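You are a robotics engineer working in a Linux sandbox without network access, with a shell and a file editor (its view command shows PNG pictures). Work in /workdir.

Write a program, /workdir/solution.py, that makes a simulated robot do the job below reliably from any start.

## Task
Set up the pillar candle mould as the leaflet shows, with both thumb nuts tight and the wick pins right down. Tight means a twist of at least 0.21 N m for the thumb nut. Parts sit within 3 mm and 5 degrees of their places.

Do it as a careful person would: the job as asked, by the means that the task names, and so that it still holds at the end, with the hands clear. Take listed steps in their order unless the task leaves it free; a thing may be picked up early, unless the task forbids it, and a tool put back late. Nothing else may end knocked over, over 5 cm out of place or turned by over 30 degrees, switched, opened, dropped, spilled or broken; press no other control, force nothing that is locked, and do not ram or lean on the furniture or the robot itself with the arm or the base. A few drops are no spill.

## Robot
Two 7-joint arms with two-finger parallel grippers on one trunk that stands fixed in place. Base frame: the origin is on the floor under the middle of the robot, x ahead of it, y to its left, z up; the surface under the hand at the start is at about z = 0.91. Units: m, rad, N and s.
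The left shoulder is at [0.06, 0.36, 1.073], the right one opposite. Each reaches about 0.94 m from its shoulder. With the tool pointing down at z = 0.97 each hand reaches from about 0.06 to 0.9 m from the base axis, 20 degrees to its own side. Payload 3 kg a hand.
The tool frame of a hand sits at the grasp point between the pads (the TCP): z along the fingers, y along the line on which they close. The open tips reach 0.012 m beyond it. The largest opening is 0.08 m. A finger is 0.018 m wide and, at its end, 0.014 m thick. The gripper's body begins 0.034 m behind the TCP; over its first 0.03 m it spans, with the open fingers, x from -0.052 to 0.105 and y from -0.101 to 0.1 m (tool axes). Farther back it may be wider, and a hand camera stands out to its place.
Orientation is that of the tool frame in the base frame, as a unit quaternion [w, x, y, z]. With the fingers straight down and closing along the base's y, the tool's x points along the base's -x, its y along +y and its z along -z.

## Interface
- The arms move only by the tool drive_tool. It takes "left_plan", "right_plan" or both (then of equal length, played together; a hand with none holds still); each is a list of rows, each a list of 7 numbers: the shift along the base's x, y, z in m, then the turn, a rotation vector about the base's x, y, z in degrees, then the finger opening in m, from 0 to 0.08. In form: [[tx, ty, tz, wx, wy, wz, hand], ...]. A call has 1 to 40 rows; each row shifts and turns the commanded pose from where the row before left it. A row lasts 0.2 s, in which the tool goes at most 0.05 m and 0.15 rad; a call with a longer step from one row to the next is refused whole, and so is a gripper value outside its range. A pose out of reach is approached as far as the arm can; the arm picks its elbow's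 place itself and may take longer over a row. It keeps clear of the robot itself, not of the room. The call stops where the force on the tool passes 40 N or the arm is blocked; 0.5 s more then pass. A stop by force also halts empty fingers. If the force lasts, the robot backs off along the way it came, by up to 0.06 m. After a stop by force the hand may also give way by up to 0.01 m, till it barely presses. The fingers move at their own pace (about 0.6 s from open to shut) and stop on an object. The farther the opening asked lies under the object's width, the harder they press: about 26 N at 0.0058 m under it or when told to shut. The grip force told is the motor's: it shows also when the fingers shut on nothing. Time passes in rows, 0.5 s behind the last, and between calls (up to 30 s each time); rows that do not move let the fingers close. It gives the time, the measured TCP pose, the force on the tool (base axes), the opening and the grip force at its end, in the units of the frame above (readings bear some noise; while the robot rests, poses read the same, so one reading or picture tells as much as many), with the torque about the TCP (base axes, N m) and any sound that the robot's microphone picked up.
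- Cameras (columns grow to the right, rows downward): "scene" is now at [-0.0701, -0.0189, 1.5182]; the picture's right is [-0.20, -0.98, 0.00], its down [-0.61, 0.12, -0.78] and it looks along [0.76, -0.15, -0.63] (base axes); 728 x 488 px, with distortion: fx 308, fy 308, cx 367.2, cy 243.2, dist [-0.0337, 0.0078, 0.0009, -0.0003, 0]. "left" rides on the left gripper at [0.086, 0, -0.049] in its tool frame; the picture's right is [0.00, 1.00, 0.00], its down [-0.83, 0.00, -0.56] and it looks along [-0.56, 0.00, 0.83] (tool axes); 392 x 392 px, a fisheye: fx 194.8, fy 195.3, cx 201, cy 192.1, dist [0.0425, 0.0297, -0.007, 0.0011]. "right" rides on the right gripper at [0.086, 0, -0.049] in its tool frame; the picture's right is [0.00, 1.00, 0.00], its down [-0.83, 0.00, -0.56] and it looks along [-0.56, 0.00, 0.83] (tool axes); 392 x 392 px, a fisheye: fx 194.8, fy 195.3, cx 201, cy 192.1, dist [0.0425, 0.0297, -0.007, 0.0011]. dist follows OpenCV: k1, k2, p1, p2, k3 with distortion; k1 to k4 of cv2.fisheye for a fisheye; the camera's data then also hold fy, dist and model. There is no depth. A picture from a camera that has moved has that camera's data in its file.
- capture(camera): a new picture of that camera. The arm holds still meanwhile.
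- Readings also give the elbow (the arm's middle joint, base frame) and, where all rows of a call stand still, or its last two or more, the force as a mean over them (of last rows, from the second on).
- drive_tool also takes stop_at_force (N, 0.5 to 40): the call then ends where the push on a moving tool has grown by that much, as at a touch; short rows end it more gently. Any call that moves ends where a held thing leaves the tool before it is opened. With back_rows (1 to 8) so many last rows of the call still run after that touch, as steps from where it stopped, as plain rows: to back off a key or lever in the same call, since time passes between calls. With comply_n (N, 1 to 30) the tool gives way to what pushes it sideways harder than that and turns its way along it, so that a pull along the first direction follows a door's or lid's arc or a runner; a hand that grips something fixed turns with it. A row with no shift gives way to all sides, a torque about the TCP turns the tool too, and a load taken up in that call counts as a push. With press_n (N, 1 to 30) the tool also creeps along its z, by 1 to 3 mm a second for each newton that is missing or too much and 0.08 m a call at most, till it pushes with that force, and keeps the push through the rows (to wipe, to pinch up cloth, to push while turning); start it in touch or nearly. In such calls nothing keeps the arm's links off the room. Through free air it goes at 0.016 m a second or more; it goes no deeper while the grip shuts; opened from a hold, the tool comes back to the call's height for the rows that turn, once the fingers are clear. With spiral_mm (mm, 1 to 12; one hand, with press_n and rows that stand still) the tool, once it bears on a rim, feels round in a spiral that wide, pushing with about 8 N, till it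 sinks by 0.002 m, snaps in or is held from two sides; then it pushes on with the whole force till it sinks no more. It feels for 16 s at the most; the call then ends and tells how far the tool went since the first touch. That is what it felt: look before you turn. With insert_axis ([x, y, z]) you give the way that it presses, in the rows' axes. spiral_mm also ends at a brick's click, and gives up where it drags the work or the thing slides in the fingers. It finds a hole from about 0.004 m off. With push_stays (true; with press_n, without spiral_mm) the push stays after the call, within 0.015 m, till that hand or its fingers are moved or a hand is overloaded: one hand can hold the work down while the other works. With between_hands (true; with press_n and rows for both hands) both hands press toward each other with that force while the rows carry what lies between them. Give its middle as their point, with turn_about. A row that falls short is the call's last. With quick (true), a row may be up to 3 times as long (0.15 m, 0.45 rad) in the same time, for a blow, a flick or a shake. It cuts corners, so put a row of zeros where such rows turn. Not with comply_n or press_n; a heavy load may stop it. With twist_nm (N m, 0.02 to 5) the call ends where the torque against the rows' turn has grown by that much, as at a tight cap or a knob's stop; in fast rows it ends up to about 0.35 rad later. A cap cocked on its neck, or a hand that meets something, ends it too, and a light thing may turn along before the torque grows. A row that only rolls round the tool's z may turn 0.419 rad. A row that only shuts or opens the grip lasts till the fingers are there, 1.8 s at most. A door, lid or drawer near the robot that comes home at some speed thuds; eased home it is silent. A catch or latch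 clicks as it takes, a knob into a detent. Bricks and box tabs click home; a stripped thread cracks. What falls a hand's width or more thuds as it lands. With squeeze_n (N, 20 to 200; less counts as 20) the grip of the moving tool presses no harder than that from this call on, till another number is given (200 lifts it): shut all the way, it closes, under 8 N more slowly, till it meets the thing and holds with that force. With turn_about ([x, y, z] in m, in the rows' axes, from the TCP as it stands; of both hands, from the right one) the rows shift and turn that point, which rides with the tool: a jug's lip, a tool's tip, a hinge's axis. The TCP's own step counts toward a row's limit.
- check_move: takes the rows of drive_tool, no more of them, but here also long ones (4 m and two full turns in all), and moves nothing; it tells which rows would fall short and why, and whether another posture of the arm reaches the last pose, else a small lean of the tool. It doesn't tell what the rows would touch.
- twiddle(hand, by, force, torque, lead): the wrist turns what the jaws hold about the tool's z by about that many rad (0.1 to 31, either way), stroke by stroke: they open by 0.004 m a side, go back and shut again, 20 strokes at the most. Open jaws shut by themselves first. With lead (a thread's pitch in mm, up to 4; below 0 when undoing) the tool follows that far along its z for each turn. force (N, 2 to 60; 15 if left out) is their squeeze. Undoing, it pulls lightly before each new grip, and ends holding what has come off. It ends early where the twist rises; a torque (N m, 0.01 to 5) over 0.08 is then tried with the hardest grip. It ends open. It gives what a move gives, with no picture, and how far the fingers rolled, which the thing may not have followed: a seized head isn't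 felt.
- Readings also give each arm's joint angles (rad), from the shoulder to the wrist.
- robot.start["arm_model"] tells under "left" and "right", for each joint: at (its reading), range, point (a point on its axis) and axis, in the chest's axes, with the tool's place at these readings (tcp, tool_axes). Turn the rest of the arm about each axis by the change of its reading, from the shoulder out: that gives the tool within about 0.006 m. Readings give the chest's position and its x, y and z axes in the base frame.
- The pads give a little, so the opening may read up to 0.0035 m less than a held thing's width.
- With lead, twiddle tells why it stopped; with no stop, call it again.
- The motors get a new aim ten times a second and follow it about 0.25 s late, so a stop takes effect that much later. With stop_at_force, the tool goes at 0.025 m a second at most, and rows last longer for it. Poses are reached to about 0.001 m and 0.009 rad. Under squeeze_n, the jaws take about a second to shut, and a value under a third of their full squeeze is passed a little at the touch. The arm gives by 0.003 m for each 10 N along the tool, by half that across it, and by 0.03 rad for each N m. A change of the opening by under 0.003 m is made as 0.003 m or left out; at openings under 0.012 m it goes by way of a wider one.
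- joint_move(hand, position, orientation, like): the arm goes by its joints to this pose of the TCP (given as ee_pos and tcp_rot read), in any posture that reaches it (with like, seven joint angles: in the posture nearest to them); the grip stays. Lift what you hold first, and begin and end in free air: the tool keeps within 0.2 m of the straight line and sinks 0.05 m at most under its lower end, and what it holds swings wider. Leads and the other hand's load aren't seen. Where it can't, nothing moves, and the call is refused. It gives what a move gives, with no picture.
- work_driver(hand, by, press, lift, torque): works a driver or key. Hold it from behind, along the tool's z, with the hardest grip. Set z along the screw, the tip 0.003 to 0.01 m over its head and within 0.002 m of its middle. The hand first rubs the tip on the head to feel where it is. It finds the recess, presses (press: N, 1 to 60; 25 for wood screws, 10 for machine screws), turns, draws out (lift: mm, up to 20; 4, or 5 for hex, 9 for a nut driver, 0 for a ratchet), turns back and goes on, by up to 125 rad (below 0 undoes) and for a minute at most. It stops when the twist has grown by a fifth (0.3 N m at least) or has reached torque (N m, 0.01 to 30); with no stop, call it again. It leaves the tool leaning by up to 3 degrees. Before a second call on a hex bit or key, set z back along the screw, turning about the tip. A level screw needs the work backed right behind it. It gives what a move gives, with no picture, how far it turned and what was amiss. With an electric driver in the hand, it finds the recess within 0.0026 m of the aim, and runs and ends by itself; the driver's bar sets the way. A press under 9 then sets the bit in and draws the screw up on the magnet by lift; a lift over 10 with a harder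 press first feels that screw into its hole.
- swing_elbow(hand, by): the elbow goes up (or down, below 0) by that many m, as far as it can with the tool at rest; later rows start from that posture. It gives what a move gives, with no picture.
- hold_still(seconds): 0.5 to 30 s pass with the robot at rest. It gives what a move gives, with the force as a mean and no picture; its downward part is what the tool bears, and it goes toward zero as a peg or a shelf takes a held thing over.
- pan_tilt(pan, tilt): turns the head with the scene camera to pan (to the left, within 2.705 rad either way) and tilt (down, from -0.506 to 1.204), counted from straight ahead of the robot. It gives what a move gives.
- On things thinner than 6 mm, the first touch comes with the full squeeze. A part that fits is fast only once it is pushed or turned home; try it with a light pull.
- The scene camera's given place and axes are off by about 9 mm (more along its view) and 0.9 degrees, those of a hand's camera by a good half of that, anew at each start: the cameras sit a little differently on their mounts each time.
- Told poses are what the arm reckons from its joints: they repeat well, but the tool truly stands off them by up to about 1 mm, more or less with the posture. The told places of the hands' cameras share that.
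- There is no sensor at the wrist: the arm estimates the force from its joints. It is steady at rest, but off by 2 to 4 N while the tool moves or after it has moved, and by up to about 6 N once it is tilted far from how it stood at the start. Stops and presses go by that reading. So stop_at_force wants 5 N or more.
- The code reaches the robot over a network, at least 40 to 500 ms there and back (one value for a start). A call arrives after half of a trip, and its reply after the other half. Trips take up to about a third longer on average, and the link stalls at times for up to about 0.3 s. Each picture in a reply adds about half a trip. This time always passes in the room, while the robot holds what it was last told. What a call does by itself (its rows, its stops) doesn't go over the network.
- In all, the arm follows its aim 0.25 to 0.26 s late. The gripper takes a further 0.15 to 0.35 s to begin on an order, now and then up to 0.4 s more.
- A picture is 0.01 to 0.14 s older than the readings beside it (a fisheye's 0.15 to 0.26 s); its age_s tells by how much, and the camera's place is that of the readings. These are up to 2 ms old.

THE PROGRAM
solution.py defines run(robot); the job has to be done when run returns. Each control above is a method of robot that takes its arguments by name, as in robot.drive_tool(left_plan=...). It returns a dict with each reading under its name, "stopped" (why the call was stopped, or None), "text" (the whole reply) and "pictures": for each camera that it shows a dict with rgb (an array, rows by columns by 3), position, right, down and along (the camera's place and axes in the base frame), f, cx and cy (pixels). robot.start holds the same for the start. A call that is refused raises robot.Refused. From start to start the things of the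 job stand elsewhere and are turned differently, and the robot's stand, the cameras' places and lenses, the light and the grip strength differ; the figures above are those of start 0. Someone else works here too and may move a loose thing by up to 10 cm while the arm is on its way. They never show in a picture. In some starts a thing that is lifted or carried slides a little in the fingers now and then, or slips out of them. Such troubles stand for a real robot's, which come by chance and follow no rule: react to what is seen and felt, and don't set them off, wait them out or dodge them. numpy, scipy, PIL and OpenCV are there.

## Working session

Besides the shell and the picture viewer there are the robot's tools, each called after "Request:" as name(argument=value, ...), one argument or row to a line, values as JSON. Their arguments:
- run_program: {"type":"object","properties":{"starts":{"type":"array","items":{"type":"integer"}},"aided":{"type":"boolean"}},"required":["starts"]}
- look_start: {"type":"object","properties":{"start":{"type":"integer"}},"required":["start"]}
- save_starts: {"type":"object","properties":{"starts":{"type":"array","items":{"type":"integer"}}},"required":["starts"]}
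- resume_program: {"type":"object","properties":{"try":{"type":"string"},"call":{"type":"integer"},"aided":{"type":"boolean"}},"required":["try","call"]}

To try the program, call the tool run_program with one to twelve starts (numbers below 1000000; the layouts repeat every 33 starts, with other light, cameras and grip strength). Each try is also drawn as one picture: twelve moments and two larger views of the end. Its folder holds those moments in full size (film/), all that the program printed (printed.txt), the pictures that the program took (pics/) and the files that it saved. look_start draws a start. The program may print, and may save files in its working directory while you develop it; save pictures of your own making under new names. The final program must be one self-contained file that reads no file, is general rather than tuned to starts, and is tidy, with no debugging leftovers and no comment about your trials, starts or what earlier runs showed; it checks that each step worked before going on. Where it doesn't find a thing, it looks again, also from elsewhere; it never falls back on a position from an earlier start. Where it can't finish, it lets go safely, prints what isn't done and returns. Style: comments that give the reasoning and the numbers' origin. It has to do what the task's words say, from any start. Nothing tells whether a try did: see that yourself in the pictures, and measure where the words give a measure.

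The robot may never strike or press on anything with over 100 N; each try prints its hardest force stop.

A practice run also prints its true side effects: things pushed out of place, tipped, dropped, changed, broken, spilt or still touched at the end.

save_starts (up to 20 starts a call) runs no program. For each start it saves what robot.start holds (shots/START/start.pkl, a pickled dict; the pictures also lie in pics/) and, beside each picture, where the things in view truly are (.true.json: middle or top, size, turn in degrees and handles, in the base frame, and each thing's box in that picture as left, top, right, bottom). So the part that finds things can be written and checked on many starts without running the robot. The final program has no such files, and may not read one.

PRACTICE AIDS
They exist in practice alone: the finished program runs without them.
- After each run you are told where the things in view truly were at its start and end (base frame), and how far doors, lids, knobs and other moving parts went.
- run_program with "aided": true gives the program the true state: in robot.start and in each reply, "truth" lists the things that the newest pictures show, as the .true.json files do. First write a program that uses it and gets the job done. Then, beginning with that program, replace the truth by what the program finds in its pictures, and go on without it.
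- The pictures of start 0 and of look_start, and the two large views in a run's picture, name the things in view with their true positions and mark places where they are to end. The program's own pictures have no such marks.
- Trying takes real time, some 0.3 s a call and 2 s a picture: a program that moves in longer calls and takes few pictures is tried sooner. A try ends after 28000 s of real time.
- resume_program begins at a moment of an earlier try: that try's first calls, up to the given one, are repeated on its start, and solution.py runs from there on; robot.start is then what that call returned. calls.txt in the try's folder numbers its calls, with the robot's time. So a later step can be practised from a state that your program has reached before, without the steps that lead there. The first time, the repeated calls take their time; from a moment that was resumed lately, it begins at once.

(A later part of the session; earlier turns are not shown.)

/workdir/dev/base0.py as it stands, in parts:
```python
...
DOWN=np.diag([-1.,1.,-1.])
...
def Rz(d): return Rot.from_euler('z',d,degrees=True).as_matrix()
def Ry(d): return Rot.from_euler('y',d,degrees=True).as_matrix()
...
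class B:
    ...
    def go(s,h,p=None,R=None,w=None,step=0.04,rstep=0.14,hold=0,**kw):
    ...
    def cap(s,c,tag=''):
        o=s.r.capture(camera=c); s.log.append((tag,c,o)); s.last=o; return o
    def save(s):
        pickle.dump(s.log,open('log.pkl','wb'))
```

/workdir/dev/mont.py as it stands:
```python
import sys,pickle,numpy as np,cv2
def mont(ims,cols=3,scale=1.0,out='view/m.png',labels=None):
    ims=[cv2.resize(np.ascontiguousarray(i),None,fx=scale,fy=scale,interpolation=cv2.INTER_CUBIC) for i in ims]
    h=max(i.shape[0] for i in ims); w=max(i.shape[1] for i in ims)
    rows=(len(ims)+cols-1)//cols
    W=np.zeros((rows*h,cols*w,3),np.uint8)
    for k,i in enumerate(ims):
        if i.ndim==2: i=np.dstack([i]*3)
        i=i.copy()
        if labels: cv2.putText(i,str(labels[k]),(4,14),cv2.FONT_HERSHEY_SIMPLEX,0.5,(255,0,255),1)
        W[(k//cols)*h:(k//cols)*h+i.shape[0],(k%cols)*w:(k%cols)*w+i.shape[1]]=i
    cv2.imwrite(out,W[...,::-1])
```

```bash
cd /workdir; cut -c1-330 runs/004_start0/printed.txt; python3 -c "
import sys; sys.path.insert(0,'dev')
from mont import *
L=pickle.load(open('runs/004_start0/log.pkl','rb'))
ims=[l[2]['pictures'][l[1]]['rgb'][60:400,180:580] for l in L if l[0]=='hand']
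mont(ims,3,1.5,'view/a.png')
ims=[l[2]['pictures'][l[1]]['rgb'] for l in L if l[0]=='plate']
mont(ims,4,1,'view/b.png')
ims=[l[2]['pictures'][l[1]]['rgb'] for l in L if l[0]=='side']
mont(ims[:6],3,1.5,'view/c.png')
print([l[3]['text'] for l in L if l[0]=='side'][5])
"
```

```text
left go [0.5  0.3  1.25] -> [0.4994, 0.3009, 1.2496] [0.001, 0.001, 1.0, -0.001] F [0.5, -0.6, 0.1] w 0.08 0.2 stop None t 1.8 []
{'stopped': None, 'text': 'every row is in reach', 'every row is in reach': '', 'truth': [{'name': 'mould plate', 'centre': [0.707, -0.177, 0.978], 'size': [0.25, 0.084, 0.136], 'yaw': -96.0, 'tilt': 0, 'foot_top_z': [0.91, 1.046]}, {'name': 'red silicone cone', 'centre': [0.725, 0.17, 0.922], 'size': [0.044, 0.044, 0.024], 'yaw
right go [ 0.36 -0.03  1.28] -> [0.36, -0.0294, 1.2796] [0.0, 0.001, 1.0, -0.002] F [0.5, -2.1, 0.9] w 0.08 0.0 stop None t 6.5 []
right go [ 0.36 -0.03  1.28] -> [0.36, -0.0296, 1.2799] [0.0, 0.0, 1.0, 0.0] F [-0.3, -1.6, 0.8] w 0.08 0.0 stop None t 7.8 []
{'stopped': None, 'text': 'every row is in reach', 'every row is in reach': '', 'truth': [{'name': 'mould plate', 'centre': [0.707, -0.177, 0.978], 'size': [0.25, 0.084, 0.136], 'yaw': -96.0, 'tilt': 0, 'foot_top_z': [0.91, 1.046]}, {'name': 'red silicone cone', 'centre': [0.725, 0.17, 0.922], 'size': [0.044, 0.044, 0.024], 'yaw
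right go [ 0.36 -0.03  1.28] -> [0.3605, -0.0291, 1.2801] [0.0, 0.708, -0.706, -0.001] F [0.0, -1.0, 1.3] w 0.08 0.1 stop None t 11.1 []
right go [ 0.36 -0.03  1.28] -> [0.3601, -0.0291, 1.2804] [0.0, -0.706, 0.708, 0.001] F [-0.5, -1.6, 1.4] w 0.08 0.0 stop None t 12.3 []
{'stopped': None, 'text': 'every row is in reach', 'every row is in reach': '', 'truth': [{'name': 'mould plate', 'centre': [0.707, -0.177, 0.978], 'size': [0.25, 0.084, 0.136], 'yaw': -96.0, 'tilt': 0, 'foot_top_z': [0.91, 1.046]}, {'name': 'red silicone cone', 'centre': [0.725, 0.17, 0.922], 'size': [0.044, 0.044, 0.024], 'yaw
right go [ 0.36 -0.03  1.28] -> [0.3596, -0.0295, 1.2805] [0.001, 0.71, 0.705, 0.001] F [0.5, -2.3, 0.6] w 0.08 0.1 stop None t 17.8 []
right go [ 0.36 -0.03  1.28] -> [0.3596, -0.0292, 1.2803] [0.0, 0.708, 0.706, 0.0] F [0.6, -1.8, -0.1] w 0.08 0.0 stop None t 19.0 []
{'stopped': None, 'text': 'every row is in reach', 'every row is in reach': '', 'truth': [{'name': 'mould plate', 'centre': [0.707, -0.177, 0.978], 'size': [0.25, 0.084, 0.136], 'yaw': -96.0, 'tilt': 0, 'foot_top_z': [0.91, 1.046]}, {'name': 'red silicone cone', 'centre': [0.725, 0.17, 0.922], 'size': [0.044, 0.044, 0.024], 'yaw
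right go [ 0.36 -0.03  1.28] -> [0.3598, -0.0296, 1.28] [-0.001, 0.384, 0.924, 0.001] F [-0.1, -1.0, 0.6] w 0.08 0.1 stop None t 21.2 []
right go [ 0.36 -0.03  1.28] -> [0.3597, -0.0297, 1.2801] [-0.001, 0.384, 0.924, 0.001] F [-0.3, -0.5, 0.3] w 0.08 0.0 stop None t 22.3 []
{'stopped': None, 'text': 'every row is in reach', 'every row is in reach': '', 'truth': [{'name': 'mould plate', 'centre': [0.707, -0.177, 0.978], 'size': [0.25, 0.084, 0.136], 'yaw': -96.0, 'tilt': 0, 'foot_top_z': [0.91, 1.046]}, {'name': 'red silicone cone', 'centre': [0.725, 0.17, 0.922], 'size': [0.044, 0.044, 0.024], 'yaw
right go [ 0.36 -0.03  1.28] -> [0.3591, -0.0292, 1.2804] [0.0, -0.384, 0.923, 0.0] F [-0.5, -0.7, -1.9] w 0.08 0.0 stop None t 25.6 []
right go [ 0.36 -0.03  1.28] -> [0.3597, -0.0294, 1.2803] [0.0, -0.383, 0.924, 0.0] F [-0.9, -0.4, -0.8] w 0.08 0.0 stop None t 26.8 []
right go [ 0.6 -0.2  1.2] -> [0.6002, -0.1985, 1.2007] [-0.003, 0.003, 1.0, 0.002] F [-0.3, -0.7, 0.1] w 0.08 0.0 stop None t 29.1 []
right go [ 0.727 -0.177  1.08 ] -> [0.7267, -0.1761, 1.0798] [0.0, 0.001, 1.0, 0.001] F [-1.3, -0.9, 0.6] w 0.08 0.0 stop None t 31.1 []
[-0.028, 0.478, 0.382, 1.415, -0.178, 1.281, 0.368]
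right go [ 0.7211 -0.1629  1.08  ] -> [0.7204, -0.1615, 1.0805] [0.0, -0.382, 0.924, 0.0] F [-1.3, -1.8, 0.5] w 0.08 0.0 stop None t 33.5 []
[-0.086, 0.489, 0.49, 1.422, -0.232, 1.288, -0.363]
right go [ 0.7091 -0.1571  1.08  ] -> [0.7086, -0.1554, 1.0804] [0.0, -0.67, 0.743, -0.001] F [-0.5, -2.0, 0.7] w 0.08 0.1 stop None t 35.7 []
[-0.159, 0.473, 0.588, 1.475, -0.271, 1.274, -1.009]
right go [ 0.7164 -0.0875  1.08  ] -> [0.7157, -0.086, 1.08] [0.0, -0.669, 0.743, -0.001] F [0.5, -2.0, 2.1] w 0.08 0.1 stop None t 37.3 []
[-0.012, 0.593, 0.578, 1.293, -0.321, 1.346, -0.908]
right go [ 0.7028 -0.2168  1.08  ] -> [0.702, -0.2161, 1.0801] [0.0, -0.669, 0.743, -0.001] F [-0.7, 0.2, 1.3] w 0.08 0.0 stop None t 39.3 []
[-0.29, 0.393, 0.609, 1.592, -0.236, 1.23, -1.101]
right go [ 0.697  -0.1597  1.08  ] -> [0.6968, -0.1587, 1.0803] [0.0, 0.866, -0.5, 0.002] F [0.0, -0.8, 0.3] w 0.08 0.1 stop None t 41.5 []
[-0.264, 0.454, 0.703, 1.541, -0.305, 1.258, -1.609]
right go [ 0.697  -0.1597  1.08  ] -> [0.6967, -0.1589, 1.0803] [0.001, -0.338, 0.941, 0.001] F [-0.3, -1.4, 1.5] w 0.08 0.1 stop None t 44.5 []
right go [ 0.7211 -0.1911  1.08  ] -> [0.7207, -0.1906, 1.0802] [0.0, 0.385, 0.923, -0.001] F [-0.2, 0.3, 0.3] w 0.08 0.1 stop None t 47.6 []
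[0.056, 0.428, 0.244, 1.47, -0.108, 1.258, 1.103]
right go [ 0.7049 -0.1969  1.08  ] -> [0.7043, -0.1963, 1.0804] [-0.001, 0.744, 0.669, 0.002] F [0.4, 0.0, 1.0] w 0.08 0.1 stop None t 50.2 []
[0.101, 0.36, 0.175, 1.564, -0.063, 1.22, 1.962]
right go [ 0.6976 -0.2665  1.08  ] -> [0.6974, -0.2659, 1.08] [-0.001, 0.743, 0.669, 0.003] F [0.4, -0.7, 0.6] w 0.08 0.1 stop None t 51.8 []
[0.026, 0.29, 0.136, 1.663, -0.038, 1.187, 1.847]
right go [ 0.7112 -0.1372  1.08  ] -> [0.7109, -0.1359, 1.0803] [-0.001, 0.744, 0.669, 0.001] F [0.2, -1.9, 0.6] w 0.08 0.0 stop None t 53.9 []
[0.188, 0.443, 0.182, 1.438, -0.08, 1.265, 2.054]
right go [ 0.707 -0.177  1.08 ] -> [0.7068, -0.1773, 1.0805] [0.215, 0.002, 0.977, -0.002] F [-1.2, 0.0, 0.6] w 0.08 0.1 stop None t 57.7 []
[0.009, 0.195, 0.295, 1.937, -0.311, 0.621, 0.508]
right go [ 0.727 -0.177  1.12 ] -> [0.7258, -0.1767, 1.1177] [-0.152, 0.002, 0.988, -0.001] F [0.6, -0.4, 1.4] w 0.08 0.1 stop None t 60.2 []
[0.12, 0.885, 0.34, 0.585, -0.164, 1.986, 0.337]
right go [ 0.617 -0.177  1.08 ] -> [0.6158, -0.1759, 1.0784] [0.019, 0.001, 1.0, 0.001] F [-0.5, -1.1, 1.0] w 0.08 0.1 stop None t 63.2 []
right go [ 0.617 -0.177  1.   ] -> [0.6158, -0.1767, 0.9981] [0.019, 0.001, 1.0, 0.001] F [-0.1, -0.3, 1.8] w 0.08 0.0 stop None t 65.4 []
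[-0.115, 0.19, 0.45, 2.054, -0.12, 0.881, 0.405]
right go [ 0.617 -0.177  1.08 ] -> [0.6154, -0.1765, 1.078] [0.019, 0.001, 1.0, 0.001] F [0.0, -0.3, 0.1] w 0.08 0.1 stop None t 67.0 []
right go [ 0.647 -0.177  1.08 ] -> [0.6453, -0.177, 1.0783] [0.362, 0.002, 0.932, -0.001] F [-1.2, 0.3, 1.8] w 0.08 0.1 stop None t 68.7 []
right go [ 0.647 -0.177  1.   ] -> [0.6457, -0.1774, 0.9981] [0.361, 0.002, 0.933, -0.001] F [-0.6, 0.4, 2.0] w 0.08 0.0 stop None t 70.2 []
[-0.129, 0.168, 0.354, 2.225, -1.435, 0.195, 1.56]
right go [ 0.647 -0.177  1.08 ] -> [0.6452, -0.1766, 1.0774] [0.36, 0.001, 0.933, 0.0] F [-1.2, 0.7, -0.7] w 0.08 0.1 stop None t 72.0 []
right go [ 0.647 -0.177  1.08 ] -> [0.6456, -0.1765, 1.0782] [0.361, 0.002, 0.933, -0.001] F [-1.0, 0.6, -0.5] w 0.08 0.1 stop None t 72.8 []
right go [ 0.647 -0.177  1.06 ] -> [0.6455, -0.1766, 1.0584] [0.361, 0.002, 0.933, -0.001] F [-2.1, 1.3, 1.1] w 0.08 0.1 stop None t 74.0 []
[-0.161, 0.038, 0.403, 2.272, -1.021, 0.206, 1.185]
right go [ 0.647 -0.177  1.08 ] -> [0.6458, -0.1773, 1.0775] [0.36, 0.001, 0.933, 0.0] F [-1.3, 0.8, 0.7] w 0.08 0.0 stop None t 75.2 []
right go [ 0.727 -0.177  1.16 ] -> [0.7256, -0.1768, 1.1579] [0.022, 0.0, 1.0, 0.001] F [-0.7, 0.0, 0.6] w 0.08 0.0 stop None t 77.1 []
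[-0.096, 0.452, 0.497, 1.286, -0.227, 1.414, 0.386]
right go [ 0.68 -0.44  1.03] -> [0.6781, -0.4395, 1.0287] [0.402, 0.001, 0.916, 0.0] F [-1.9, -0.1, 1.4] w 0.08 0.1 stop None t 80.2 []
right go [ 0.68 -0.44  1.08] -> [0.6785, -0.4399, 1.0791] [0.402, 0.001, 0.916, 0.0] F [-1.6, 0.4, 1.3] w 0.08 0.1 stop None t 81.8 []
right go [ 0.66 -0.44  0.99] -> [0.6584, -0.4399, 0.988] [0.402, 0.001, 0.916, 0.0] F [-1.5, 1.2, 1.5] w 0.08 0.0 stop None t 83.6 []
right go [ 0.56 -0.44  0.99] -> [0.5583, -0.4398, 0.9881] [0.402, 0.001, 0.916, 0.0] F [0.3, 2.3, 1.5] w 0.08 0.1 stop None t 85.4 []
right go [ 0.56 -0.44  0.93] -> [0.5586, -0.4409, 0.9302] [0.396, 0.0, 0.918, 0.001] F [-2.6, 0.9, 2.2] w 0.08 0.0 stop None t 87.8 []
right go [ 0.49 -0.44  0.99] -> [0.5586, -0.441, 0.9303] [0.396, 0.0, 0.918, 0.001] F [-2.9, 0.9, 2.2] w 0.08 0.1 stop None t 89.0 []
right go [ 0.49  -0.082  0.99 ] -> [0.5595, -0.4264, 0.9314] [0.392, 0.0, 0.92, 0.001] F [-1.4, -0.4, 2.9] w 0.08 0.1 stop None t 90.2 []
right go [ 0.49  -0.082  0.94 ] -> [0.5594, -0.4265, 0.9283] [0.387, -0.004, 0.922, 0.002] F [-2.5, 0.8, 1.5] w 0.08 0.2 stop None t 91.4 []
right go [ 0.49  -0.082  0.94 ] -> [0.5593, -0.4269, 0.9293] [0.387, -0.004, 0.922, 0.003] F [-1.6, 0.5, 0.4] w 0.08 0.0 stop None t 92.6 []
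right go [ 0.48  -0.082  1.   ] -> [0.5497, -0.4273, 0.9892] [0.268, 0.0, 0.963, 0.004] F [-0.2, 1.1, 0.6] w 0.08 0.0 stop None t 95.1 []
right go [0.57 0.03 1.  ] -> [0.6393, -0.3151, 0.9894] [0.268, 0.0, 0.963, 0.005] F [-1.3, -0.4, 1.0] w 0.08 0.0 stop None t 97.1 []
t: 89.0
left_ee_pos: [0.4996, 0.3002, 1.2499]
left_tcp_rot: [0.0, 0.0, 1.0, 0.0]
left_force: [0.8, 0.7, -0.8]
left_wrist_torque: [-0.18, 0.09, -0.04]
left_width: 0.08
left_grasp_force: 0.1
left_joint angles: [0.225, -0.356, -0.073, 1.986, -0.026, 1.51, 0.159]
left_elbow: [0.029, 0.373, 1.3981]
right_ee_pos: [0.5586, -0.441, 0.9303]
right_tcp_rot: [0.396, 0.0, 0.918, 0.001]
right_force: [-2.9, 0.9, 2.2]
right_wrist_torque: [-0.14, 0.2, 0.1]
right_width: 0.08
right_grasp_force: 0.1
right_joint angles: [-1.189, 0.311, 0.988, 2.761, 0.033, -0.581, -0.365]
right_elbow: [0.176, -0.4641, 1.3599]
right hand out of reach, approached as far as the arm can: row 1 (row 1: joint 6 at its end (1 is at the shoulder); short by 0.03 m and 0.017 rad)
right joints allow a turn about the tool's z of: [2.443, -3.491]
chest position: [-0.0, 0.0, 1.0729]
chest axes: [[1.0, 0.0, 0.0], [0.0, 1.0, 0.0], [0.0, 0.0, 1.0]]
head pan, tilt: [0.002, 0.351]
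```

View /workdir/view/a.png

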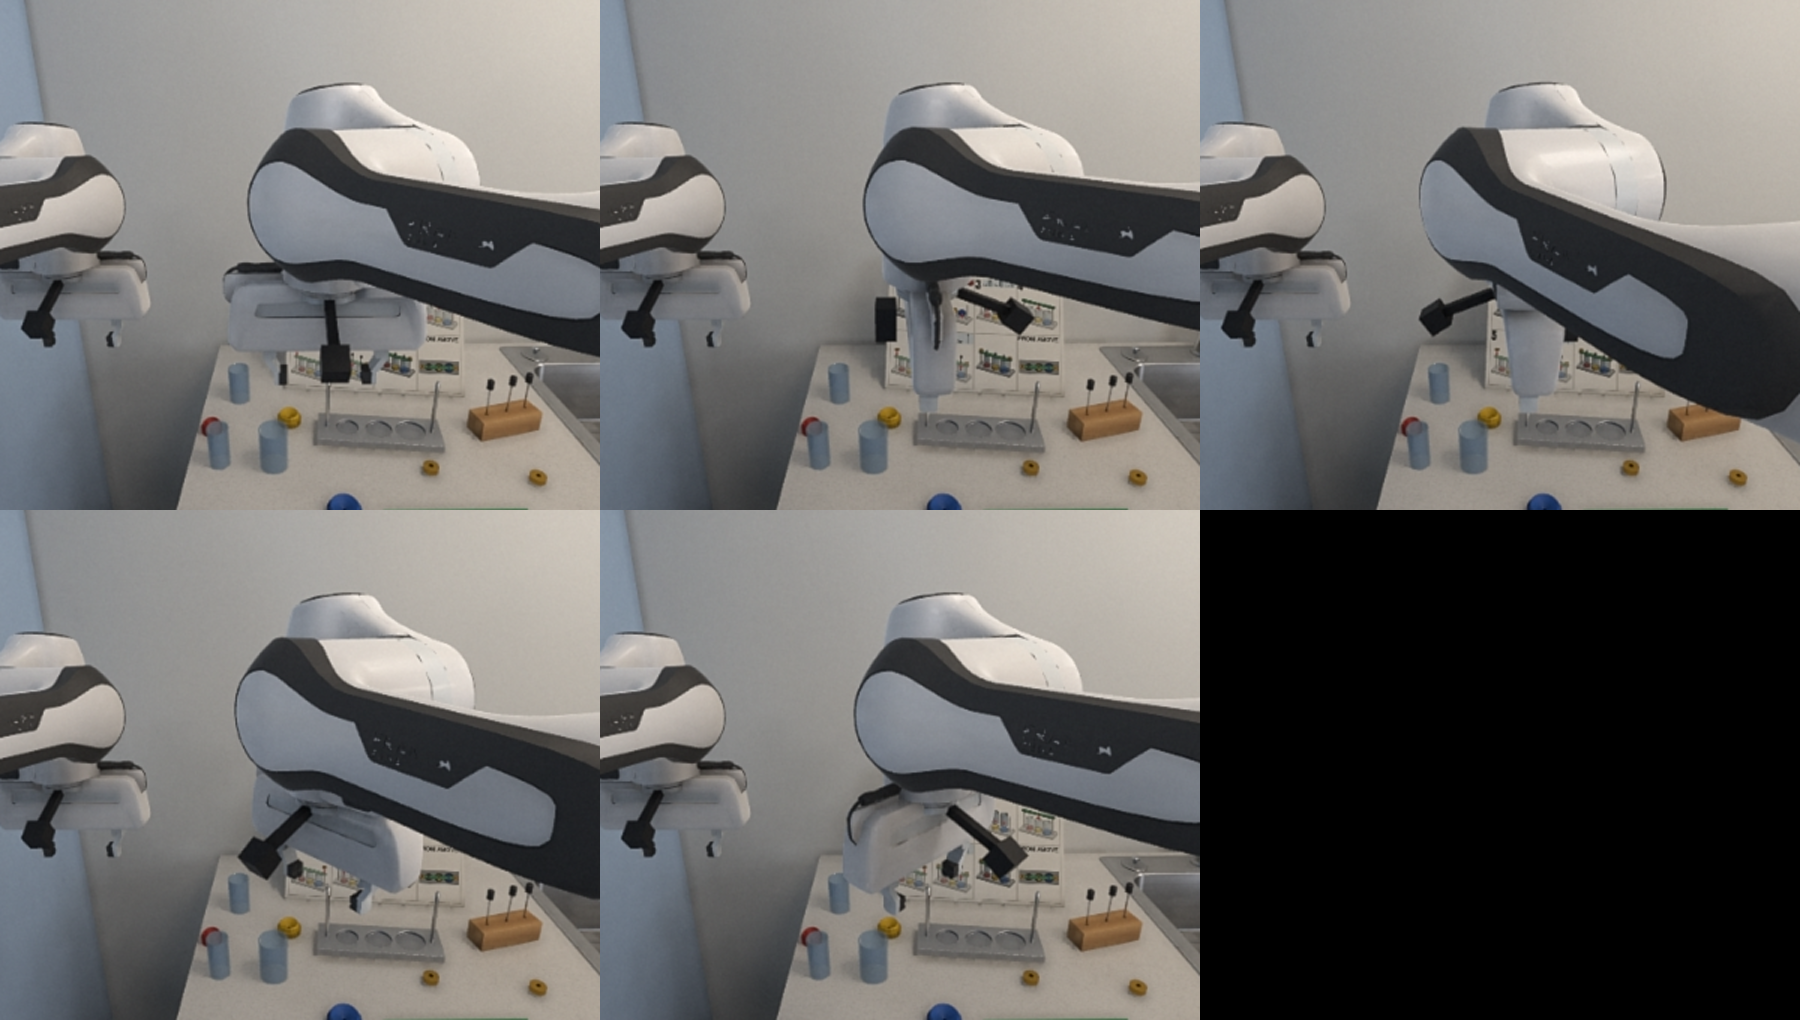

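View /workdir/view/b.png

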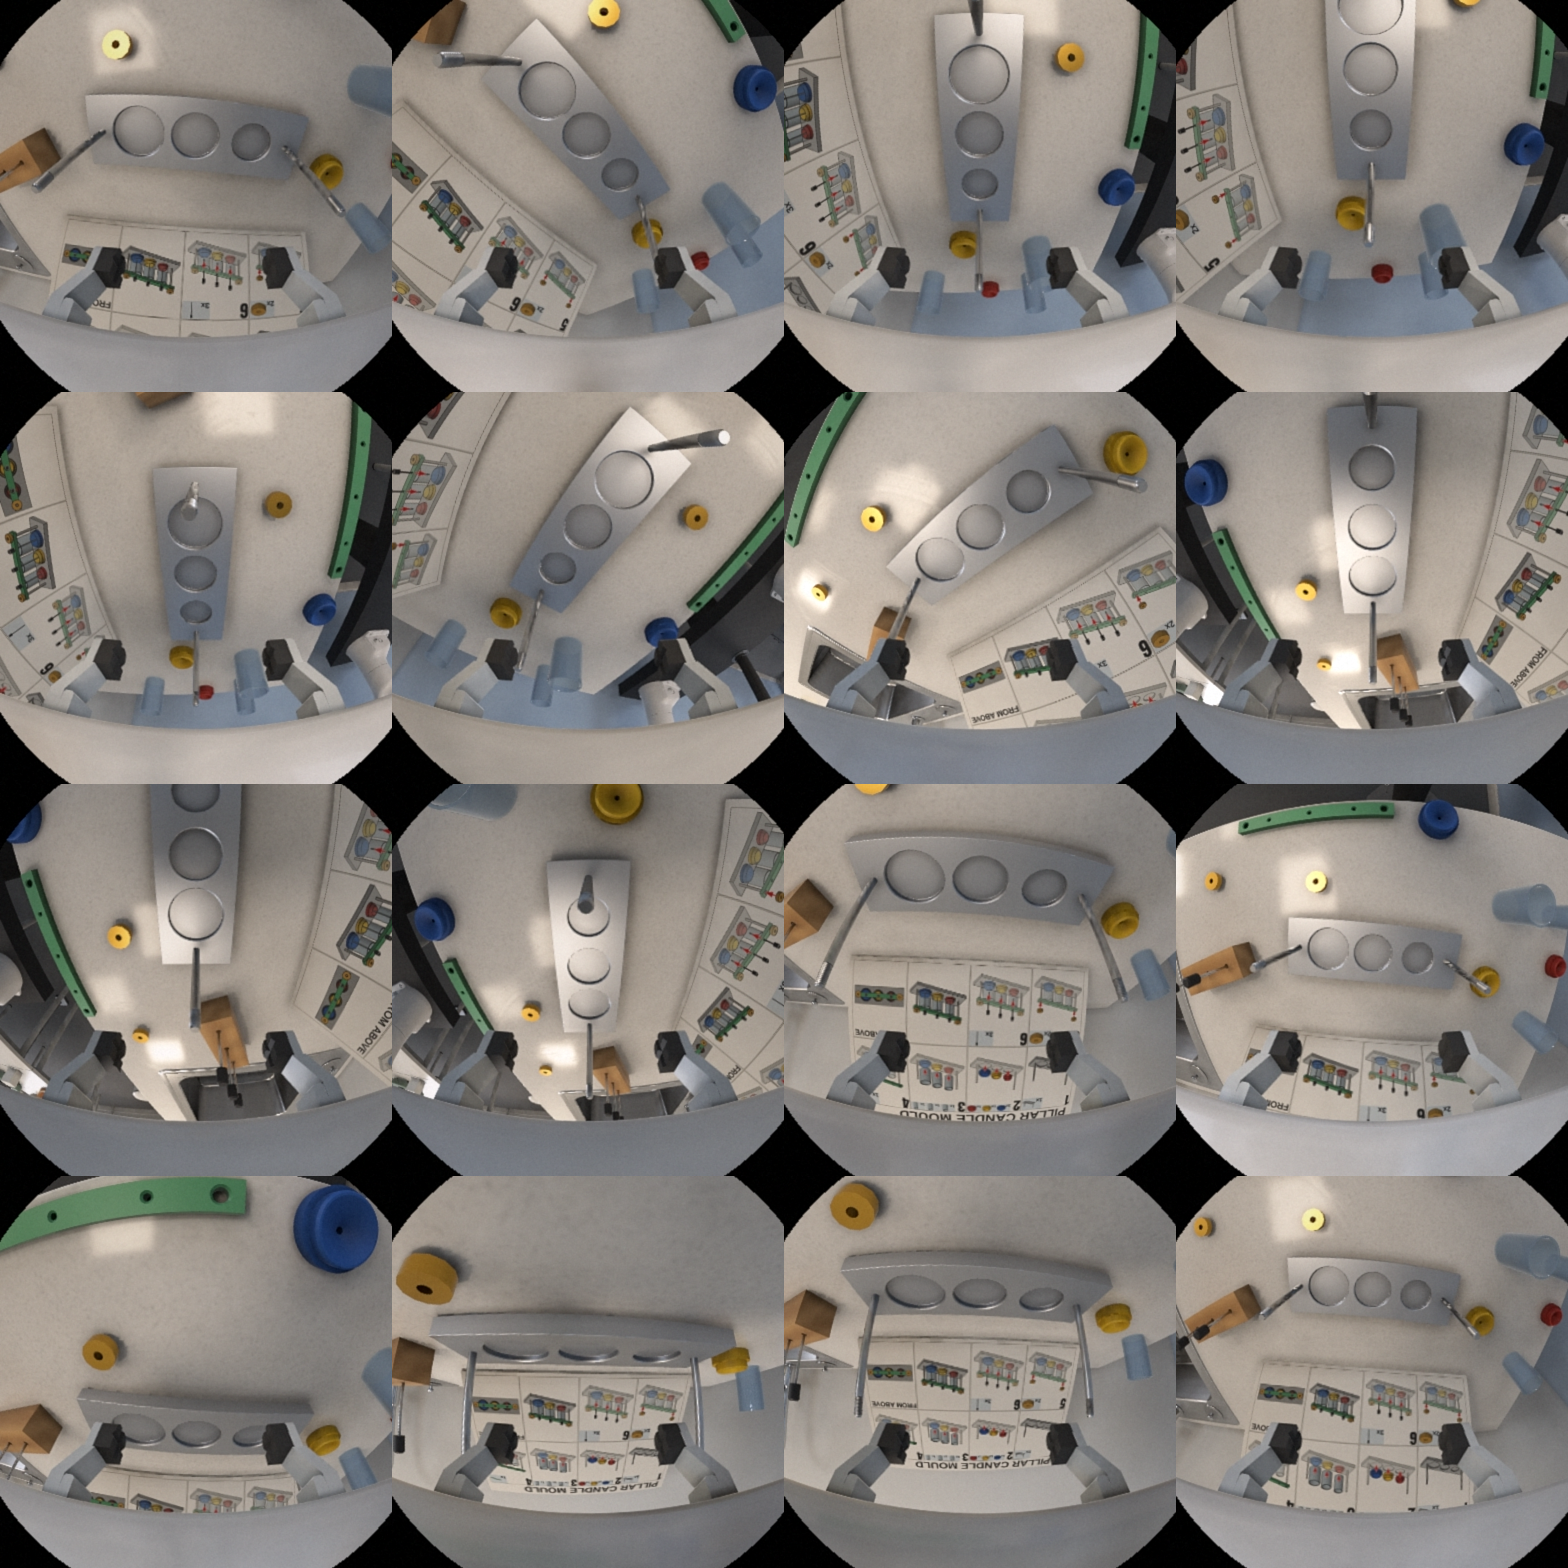

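View /workdir/view/c.png

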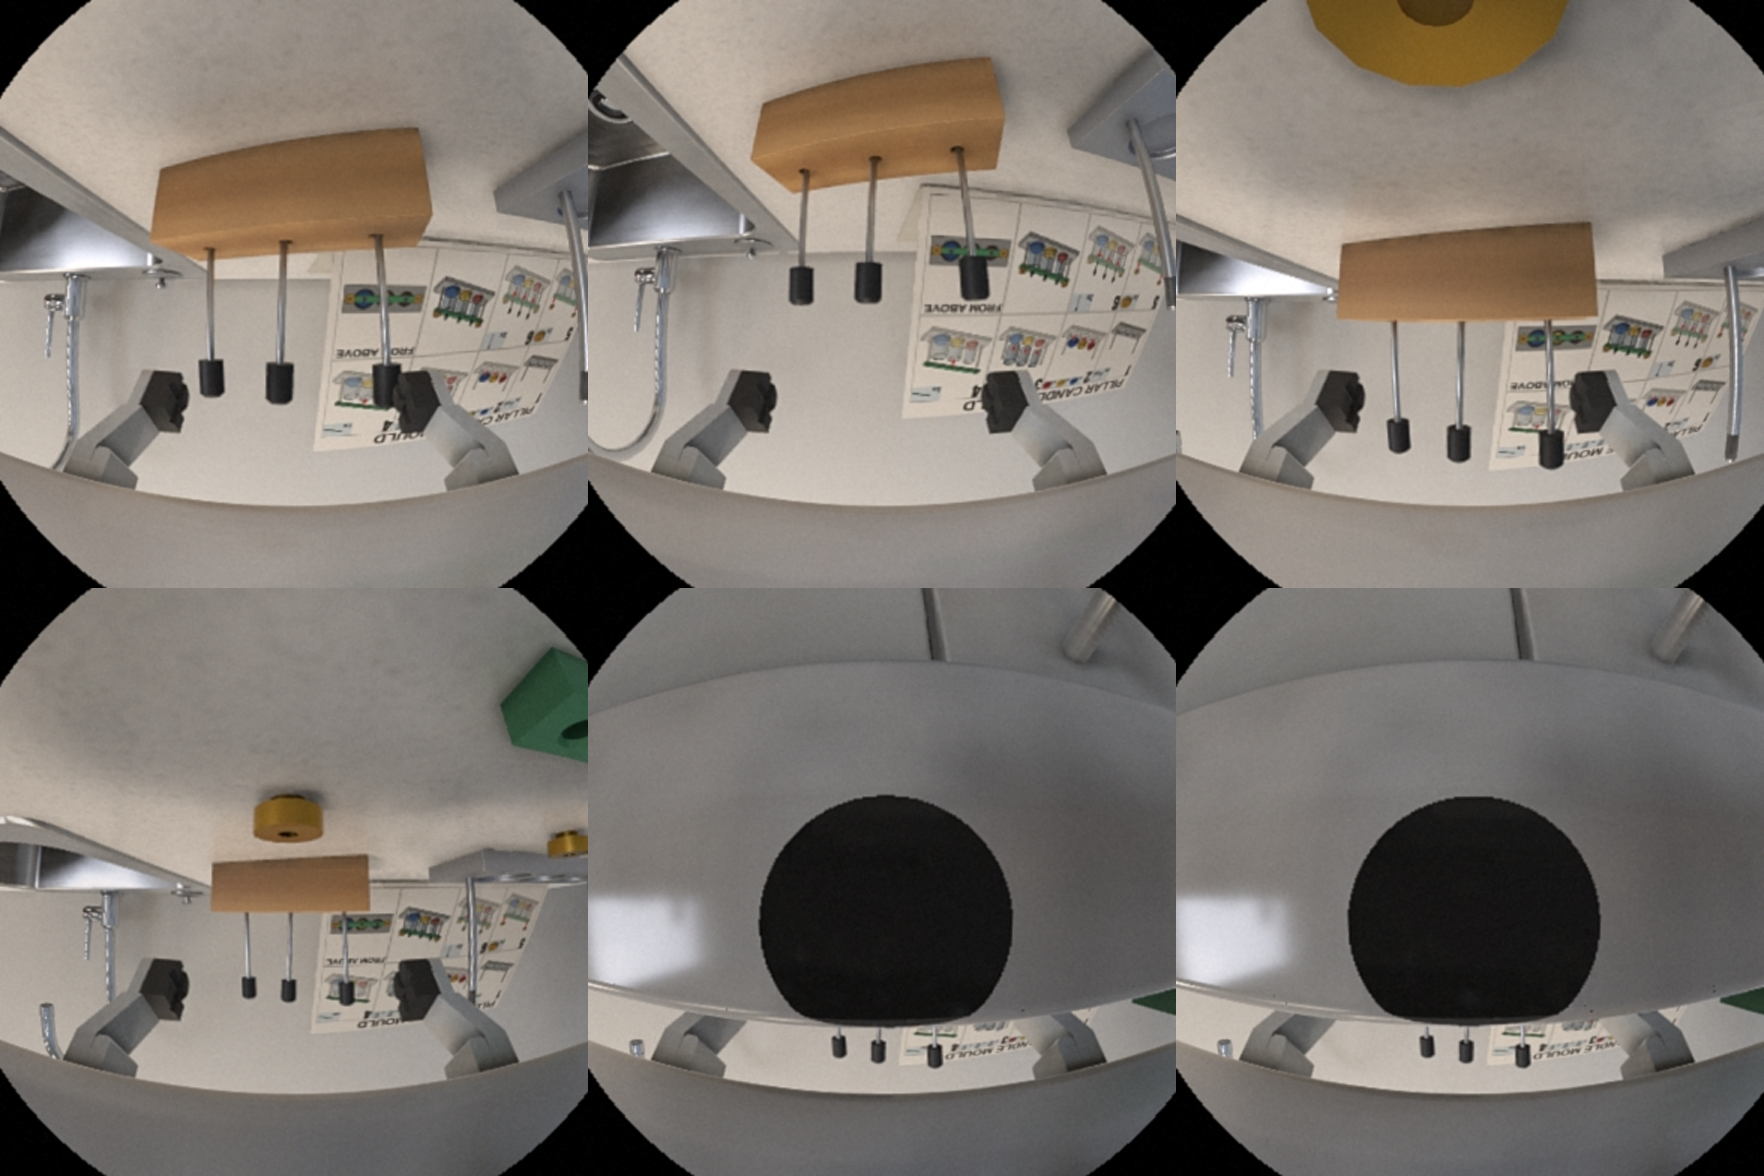

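```bash
cd /workdir; cat > dev/ex3.py <<'E'
def run(robot):
    b=B(robot)
    b.go('left',[0.5,0.35,1.25])
    robot.pan_tilt(pan=0.0,tilt=0.0)
    for yaw in (0,-90,0,90,135,180):
        o=b.go('right',[0.22,-0.04,1.50],Rz(yaw)@DOWN,hold=1); print(o['right_joint angles']); b.cap('scene','hand'); b.log[-1]+=(o,)
    o=b.go('right',None,Rz(90)@DOWN,w=0.0,hold=4); b.cap('scene','hand'); b.log[-1]+=(o,)
    o=b.go('right',None,DOWN,w=0.03,hold=4); b.cap('scene','hand'); b.log[-1]+=(o,)
    o=b.go('right',None,DOWN,w=0.0,hold=4); b.cap('scene','hand'); b.log[-1]+=(o,)
    b.go('right',[0.6,-0.2,1.2],DOWN,w=0.08)
    # side views of blue cone and tubes with the hand turned sideways
    for p,yaw,tilt in [((0.51,-0.13,1.0),90,-35),((0.51,-0.09,1.0),90,-35),((0.51,-0.13,0.985),90,-40),((0.51,-0.06,1.0),90,-10),((0.51,-0.03,1.0),90,0),((0.54,-0.082,1.0),0,0),((0.59,-0.082,1.0),0,0),((0.58,-0.03,1.03),45,-20),((0.60,0.0,1.05),45,-10),((0.66,0.037,1.05),0,0),((0.70,0.037,1.07),0,0)]:
        o=b.go('right',p,Rz(yaw)@Ry(tilt)@DOWN,hold=1); b.cap('right','side'); b.log[-1]+=(o,)
    b.go('right',[0.6,-0.2,1.1],DOWN)
    # stud tops
    for p,yaw,tilt in [((0.69,-0.28,1.09),0,-30),((0.70,-0.28,1.07),0,-10),((0.72,-0.28,1.07),0,0),((0.76,-0.28,1.09),0,0),((0.72,-0.07,1.07),0,0),((0.70,-0.07,1.10),0,-35)]:
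        o=b.go('right',p,Rz(yaw)@Ry(tilt)@DOWN,hold=1); b.cap('right','stud'); b.log[-1]+=(o,)
    b.go('right',[0.6,-0.2,1.1],DOWN)
    for p,yaw in [((0.57,-0.267,1.0),0),((0.57,-0.267,1.05),0),((0.50,-0.20,1.0),90),((0.50,-0.27,1.0),90),((0.53,-0.24,1.0),45),((0.50,-0.33,1.0),-90),((0.50,-0.27,1.0),-90)]:
        if yaw==-90: b.go('right',None,DOWN)
        o=b.go('right',p,Rz(yaw)@DOWN,hold=1); b.cap('right','bar'); b.log[-1]+=(o,)
    b.save()
E
cat dev/base0.py dev/ex3.py > solution.py
```

```text
(no output)
```

Request:
run_program(
  starts=[0],
  aided=true,
)

```text
start 0: the program ran to its end; ended at 101 s after 73 calls; force stops 0; side effects: none; picture: runs/005_start0/film.png
truly, at the start (base frame, m): mould plate middle [0.707, -0.177, 0.978], turned -96.0 degrees; red silicone cone middle [0.725, 0.17, 0.922], turned 115.0 degrees; narrow mould tube middle [0.634, 0.141, 0.95], turned 48.0 degrees; yellow silicone cone middle [0.754, 0.007, 0.922], turned 139.0 degrees; medium mould tube middle [0.842, 0.121, 0.95], turned 163.0 degrees; blue silicone cone middle [0.509, -0.082, 0.922], turned -25.0 degrees; wide mould tube middle [0.629, 0.037, 0.95], turned 69.0 degrees; clamp bar middle [0.499, -0.267, 0.916], turned -90.0 degrees; wick pin middle [0.715, -0.397, 0.977], turned 14.0 degrees; wick pin middle [0.727, -0.445, 0.977], turned 14.0 degrees; wick pin middle [0.737, -0.486, 0.977], turned 14.0 degrees; thumb nut middle [0.605, -0.255, 0.917], turned 113.0 degrees; thumb nut middle [0.578, -0.441, 0.917], turned 129.0 degrees; pin holder middle [0.726, -0.443, 0.932], turned -76.0 degrees
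truly, at the end (base frame, m): mould plate middle [0.707, -0.177, 0.978], turned -96.0 degrees; red silicone cone middle [0.725, 0.17, 0.922], turned 115.0 degrees; narrow mould tube middle [0.634, 0.141, 0.95], turned 48.0 degrees; yellow silicone cone middle [0.754, 0.007, 0.922], turned 139.0 degrees; medium mould tube middle [0.842, 0.121, 0.95], turned 163.0 degrees; blue silicone cone middle [0.509, -0.082, 0.922], turned -25.0 degrees; wide mould tube middle [0.629, 0.037, 0.95], turned 69.0 degrees; clamp bar middle [0.499, -0.267, 0.916], turned -90.0 degrees; wick pin middle [0.715, -0.397, 0.977], turned 14.0 degrees; wick pin middle [0.727, -0.445, 0.977], turned 14.0 degrees; wick pin middle [0.737, -0.486, 0.977], turned 14.0 degrees; thumb nut middle [0.605, -0.255, 0.917], turned 113.0 degrees; thumb nut middle [0.578, -0.441, 0.917], turned 129.0 degrees; pin holder middle [0.726, -0.443, 0.932], turned -76.0 degrees; leaflet middle [0.952, -0.203, 1.043], turned -96.0 degrees
, 1.0, 0.001] F [-0.1, -0.6, 0.9] w 0.08 0.0 stop None t 59.4 []
right go [0.7   0.037 1.07 ] -> [0.7, 0.0378, 1.0705] [0.001, 0.0, 1.0, 0.001] F [-1.5, -0.4, -0.1] w 0.08 0.1 stop None t 61.0 []
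right go [ 0.6 -0.2  1.1] -> [0.5996, -0.1999, 1.1008] [0.002, 0.0, 1.0, 0.002] F [-0.5, -0.6, 0.1] w 0.08 0.1 stop None t 63.6 []
right go [ 0.69 -0.28  1.09] -> [0.6891, -0.2791, 1.0904] [0.257, -0.001, 0.966, 0.0] F [-1.2, 0.3, 1.4] w 0.08 0.1 stop None t 65.3 []
right go [ 0.7  -0.28  1.07] -> [0.6996, -0.2798, 1.0705] [0.088, 0.0, 0.996, -0.001] F [-0.8, -0.2, 0.7] w 0.08 0.1 stop None t 67.1 []
right go [ 0.72 -0.28  1.07] -> [0.7202, -0.2789, 1.0706] [0.0, -0.001, 1.0, -0.001] F [-0.4, -1.6, -0.2] w 0.08 0.1 stop None t 68.7 []
right go [ 0.76 -0.28  1.09] -> [0.7598, -0.2792, 1.0904] [0.0, -0.001, 1.0, -0.001] F [-0.9, -1.3, 0.1] w 0.08 0.1 stop None t 70.3 []
right go [ 0.72 -0.07  1.07] -> [0.7191, -0.0693, 1.0708] [0.0, -0.001, 1.0, -0.002] F [0.7, -1.1, 0.4] w 0.08 0.0 stop None t 72.7 []
right go [ 0.7  -0.07  1.1 ] -> [0.6998, -0.0698, 1.101] [0.299, -0.001, 0.954, 0.001] F [-1.7, 0.0, 0.4] w 0.08 0.0 stop None t 74.8 []
right go [ 0.6 -0.2  1.1] -> [0.5992, -0.1998, 1.1004] [0.002, 0.002, 1.0, 0.002] F [0.3, 0.4, -0.4] w 0.08 0.0 stop None t 77.0 []
right go [ 0.57  -0.267  1.   ] -> [0.5696, -0.2668, 1.0005] [0.002, 0.002, 1.0, 0.001] F [-0.6, 0.5, 1.9] w 0.08 0.1 stop None t 78.7 []
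right go [ 0.57  -0.267  1.05 ] -> [0.5692, -0.2669, 1.051] [0.002, 0.002, 1.0, 0.001] F [-1.2, -1.0, 0.6] w 0.08 0.1 stop None t 80.3 []
right go [ 0.5 -0.2  1. ] -> [0.4994, -0.1998, 0.9997] [-0.001, -0.707, 0.708, -0.002] F [0.2, -1.2, 0.3] w 0.08 0.1 stop None t 83.9 []
right go [ 0.5  -0.27  1.  ] -> [0.4998, -0.2695, 1.0005] [0.001, -0.706, 0.708, -0.002] F [-0.3, 0.7, 1.3] w 0.08 0.0 stop None t 85.5 []
right go [ 0.53 -0.24  1.  ] -> [0.5302, -0.2391, 0.9998] [-0.003, -0.383, 0.924, -0.001] F [-1.7, -1.5, 1.4] w 0.08 0.1 stop None t 88.0 []
right go [ 0.53 -0.24  1.  ] -> [0.5301, -0.2398, 1.0] [0.001, 0.002, 1.0, 0.002] F [-1.0, -1.1, 1.0] w 0.08 0.0 stop None t 90.2 []
right go [ 0.5  -0.33  1.  ] -> [0.5, -0.33, 1.0002] [0.0, 0.706, 0.708, 0.003] F [-0.3, 0.1, 0.4] w 0.08 0.0 stop None t 93.5 []
right go [ 0.5  -0.33  1.  ] -> [0.5003, -0.3297, 1.0003] [0.001, -0.002, 1.0, 0.001] F [-0.4, -0.9, 0.3] w 0.08 0.0 stop None t 96.8 []
right go [ 0.5  -0.27  1.  ] -> [0.5, -0.27, 1.0001] [0.0, 0.706, 0.708, 0.0] F [-1.4, -2.7, 1.0] w 0.08 0.1 stop None t 100.1 []
```

```bash
cd /workdir; python3 -c "
import sys; sys.path.insert(0,'dev')
from mont import *
L=pickle.load(open('runs/005_start0/log.pkl','rb'))
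ims=[l[2]['pictures'][l[1]]['rgb'][0:340,200:600] for l in L if l[0]=='hand']
mont(ims,3,1.5,'view/a.png')
ims=[l[2]['pictures'][l[1]]['rgb'][0:300,46:346] for l in L if l[0]=='side']
mont(ims,4,1.5,'view/b.png')
ims=[l[2]['pictures'][l[1]]['rgb'] for l in L if l[0]=='stud']
mont(ims[:6],3,1.5,'view/c.png')
"
```

```text
(no output)
```

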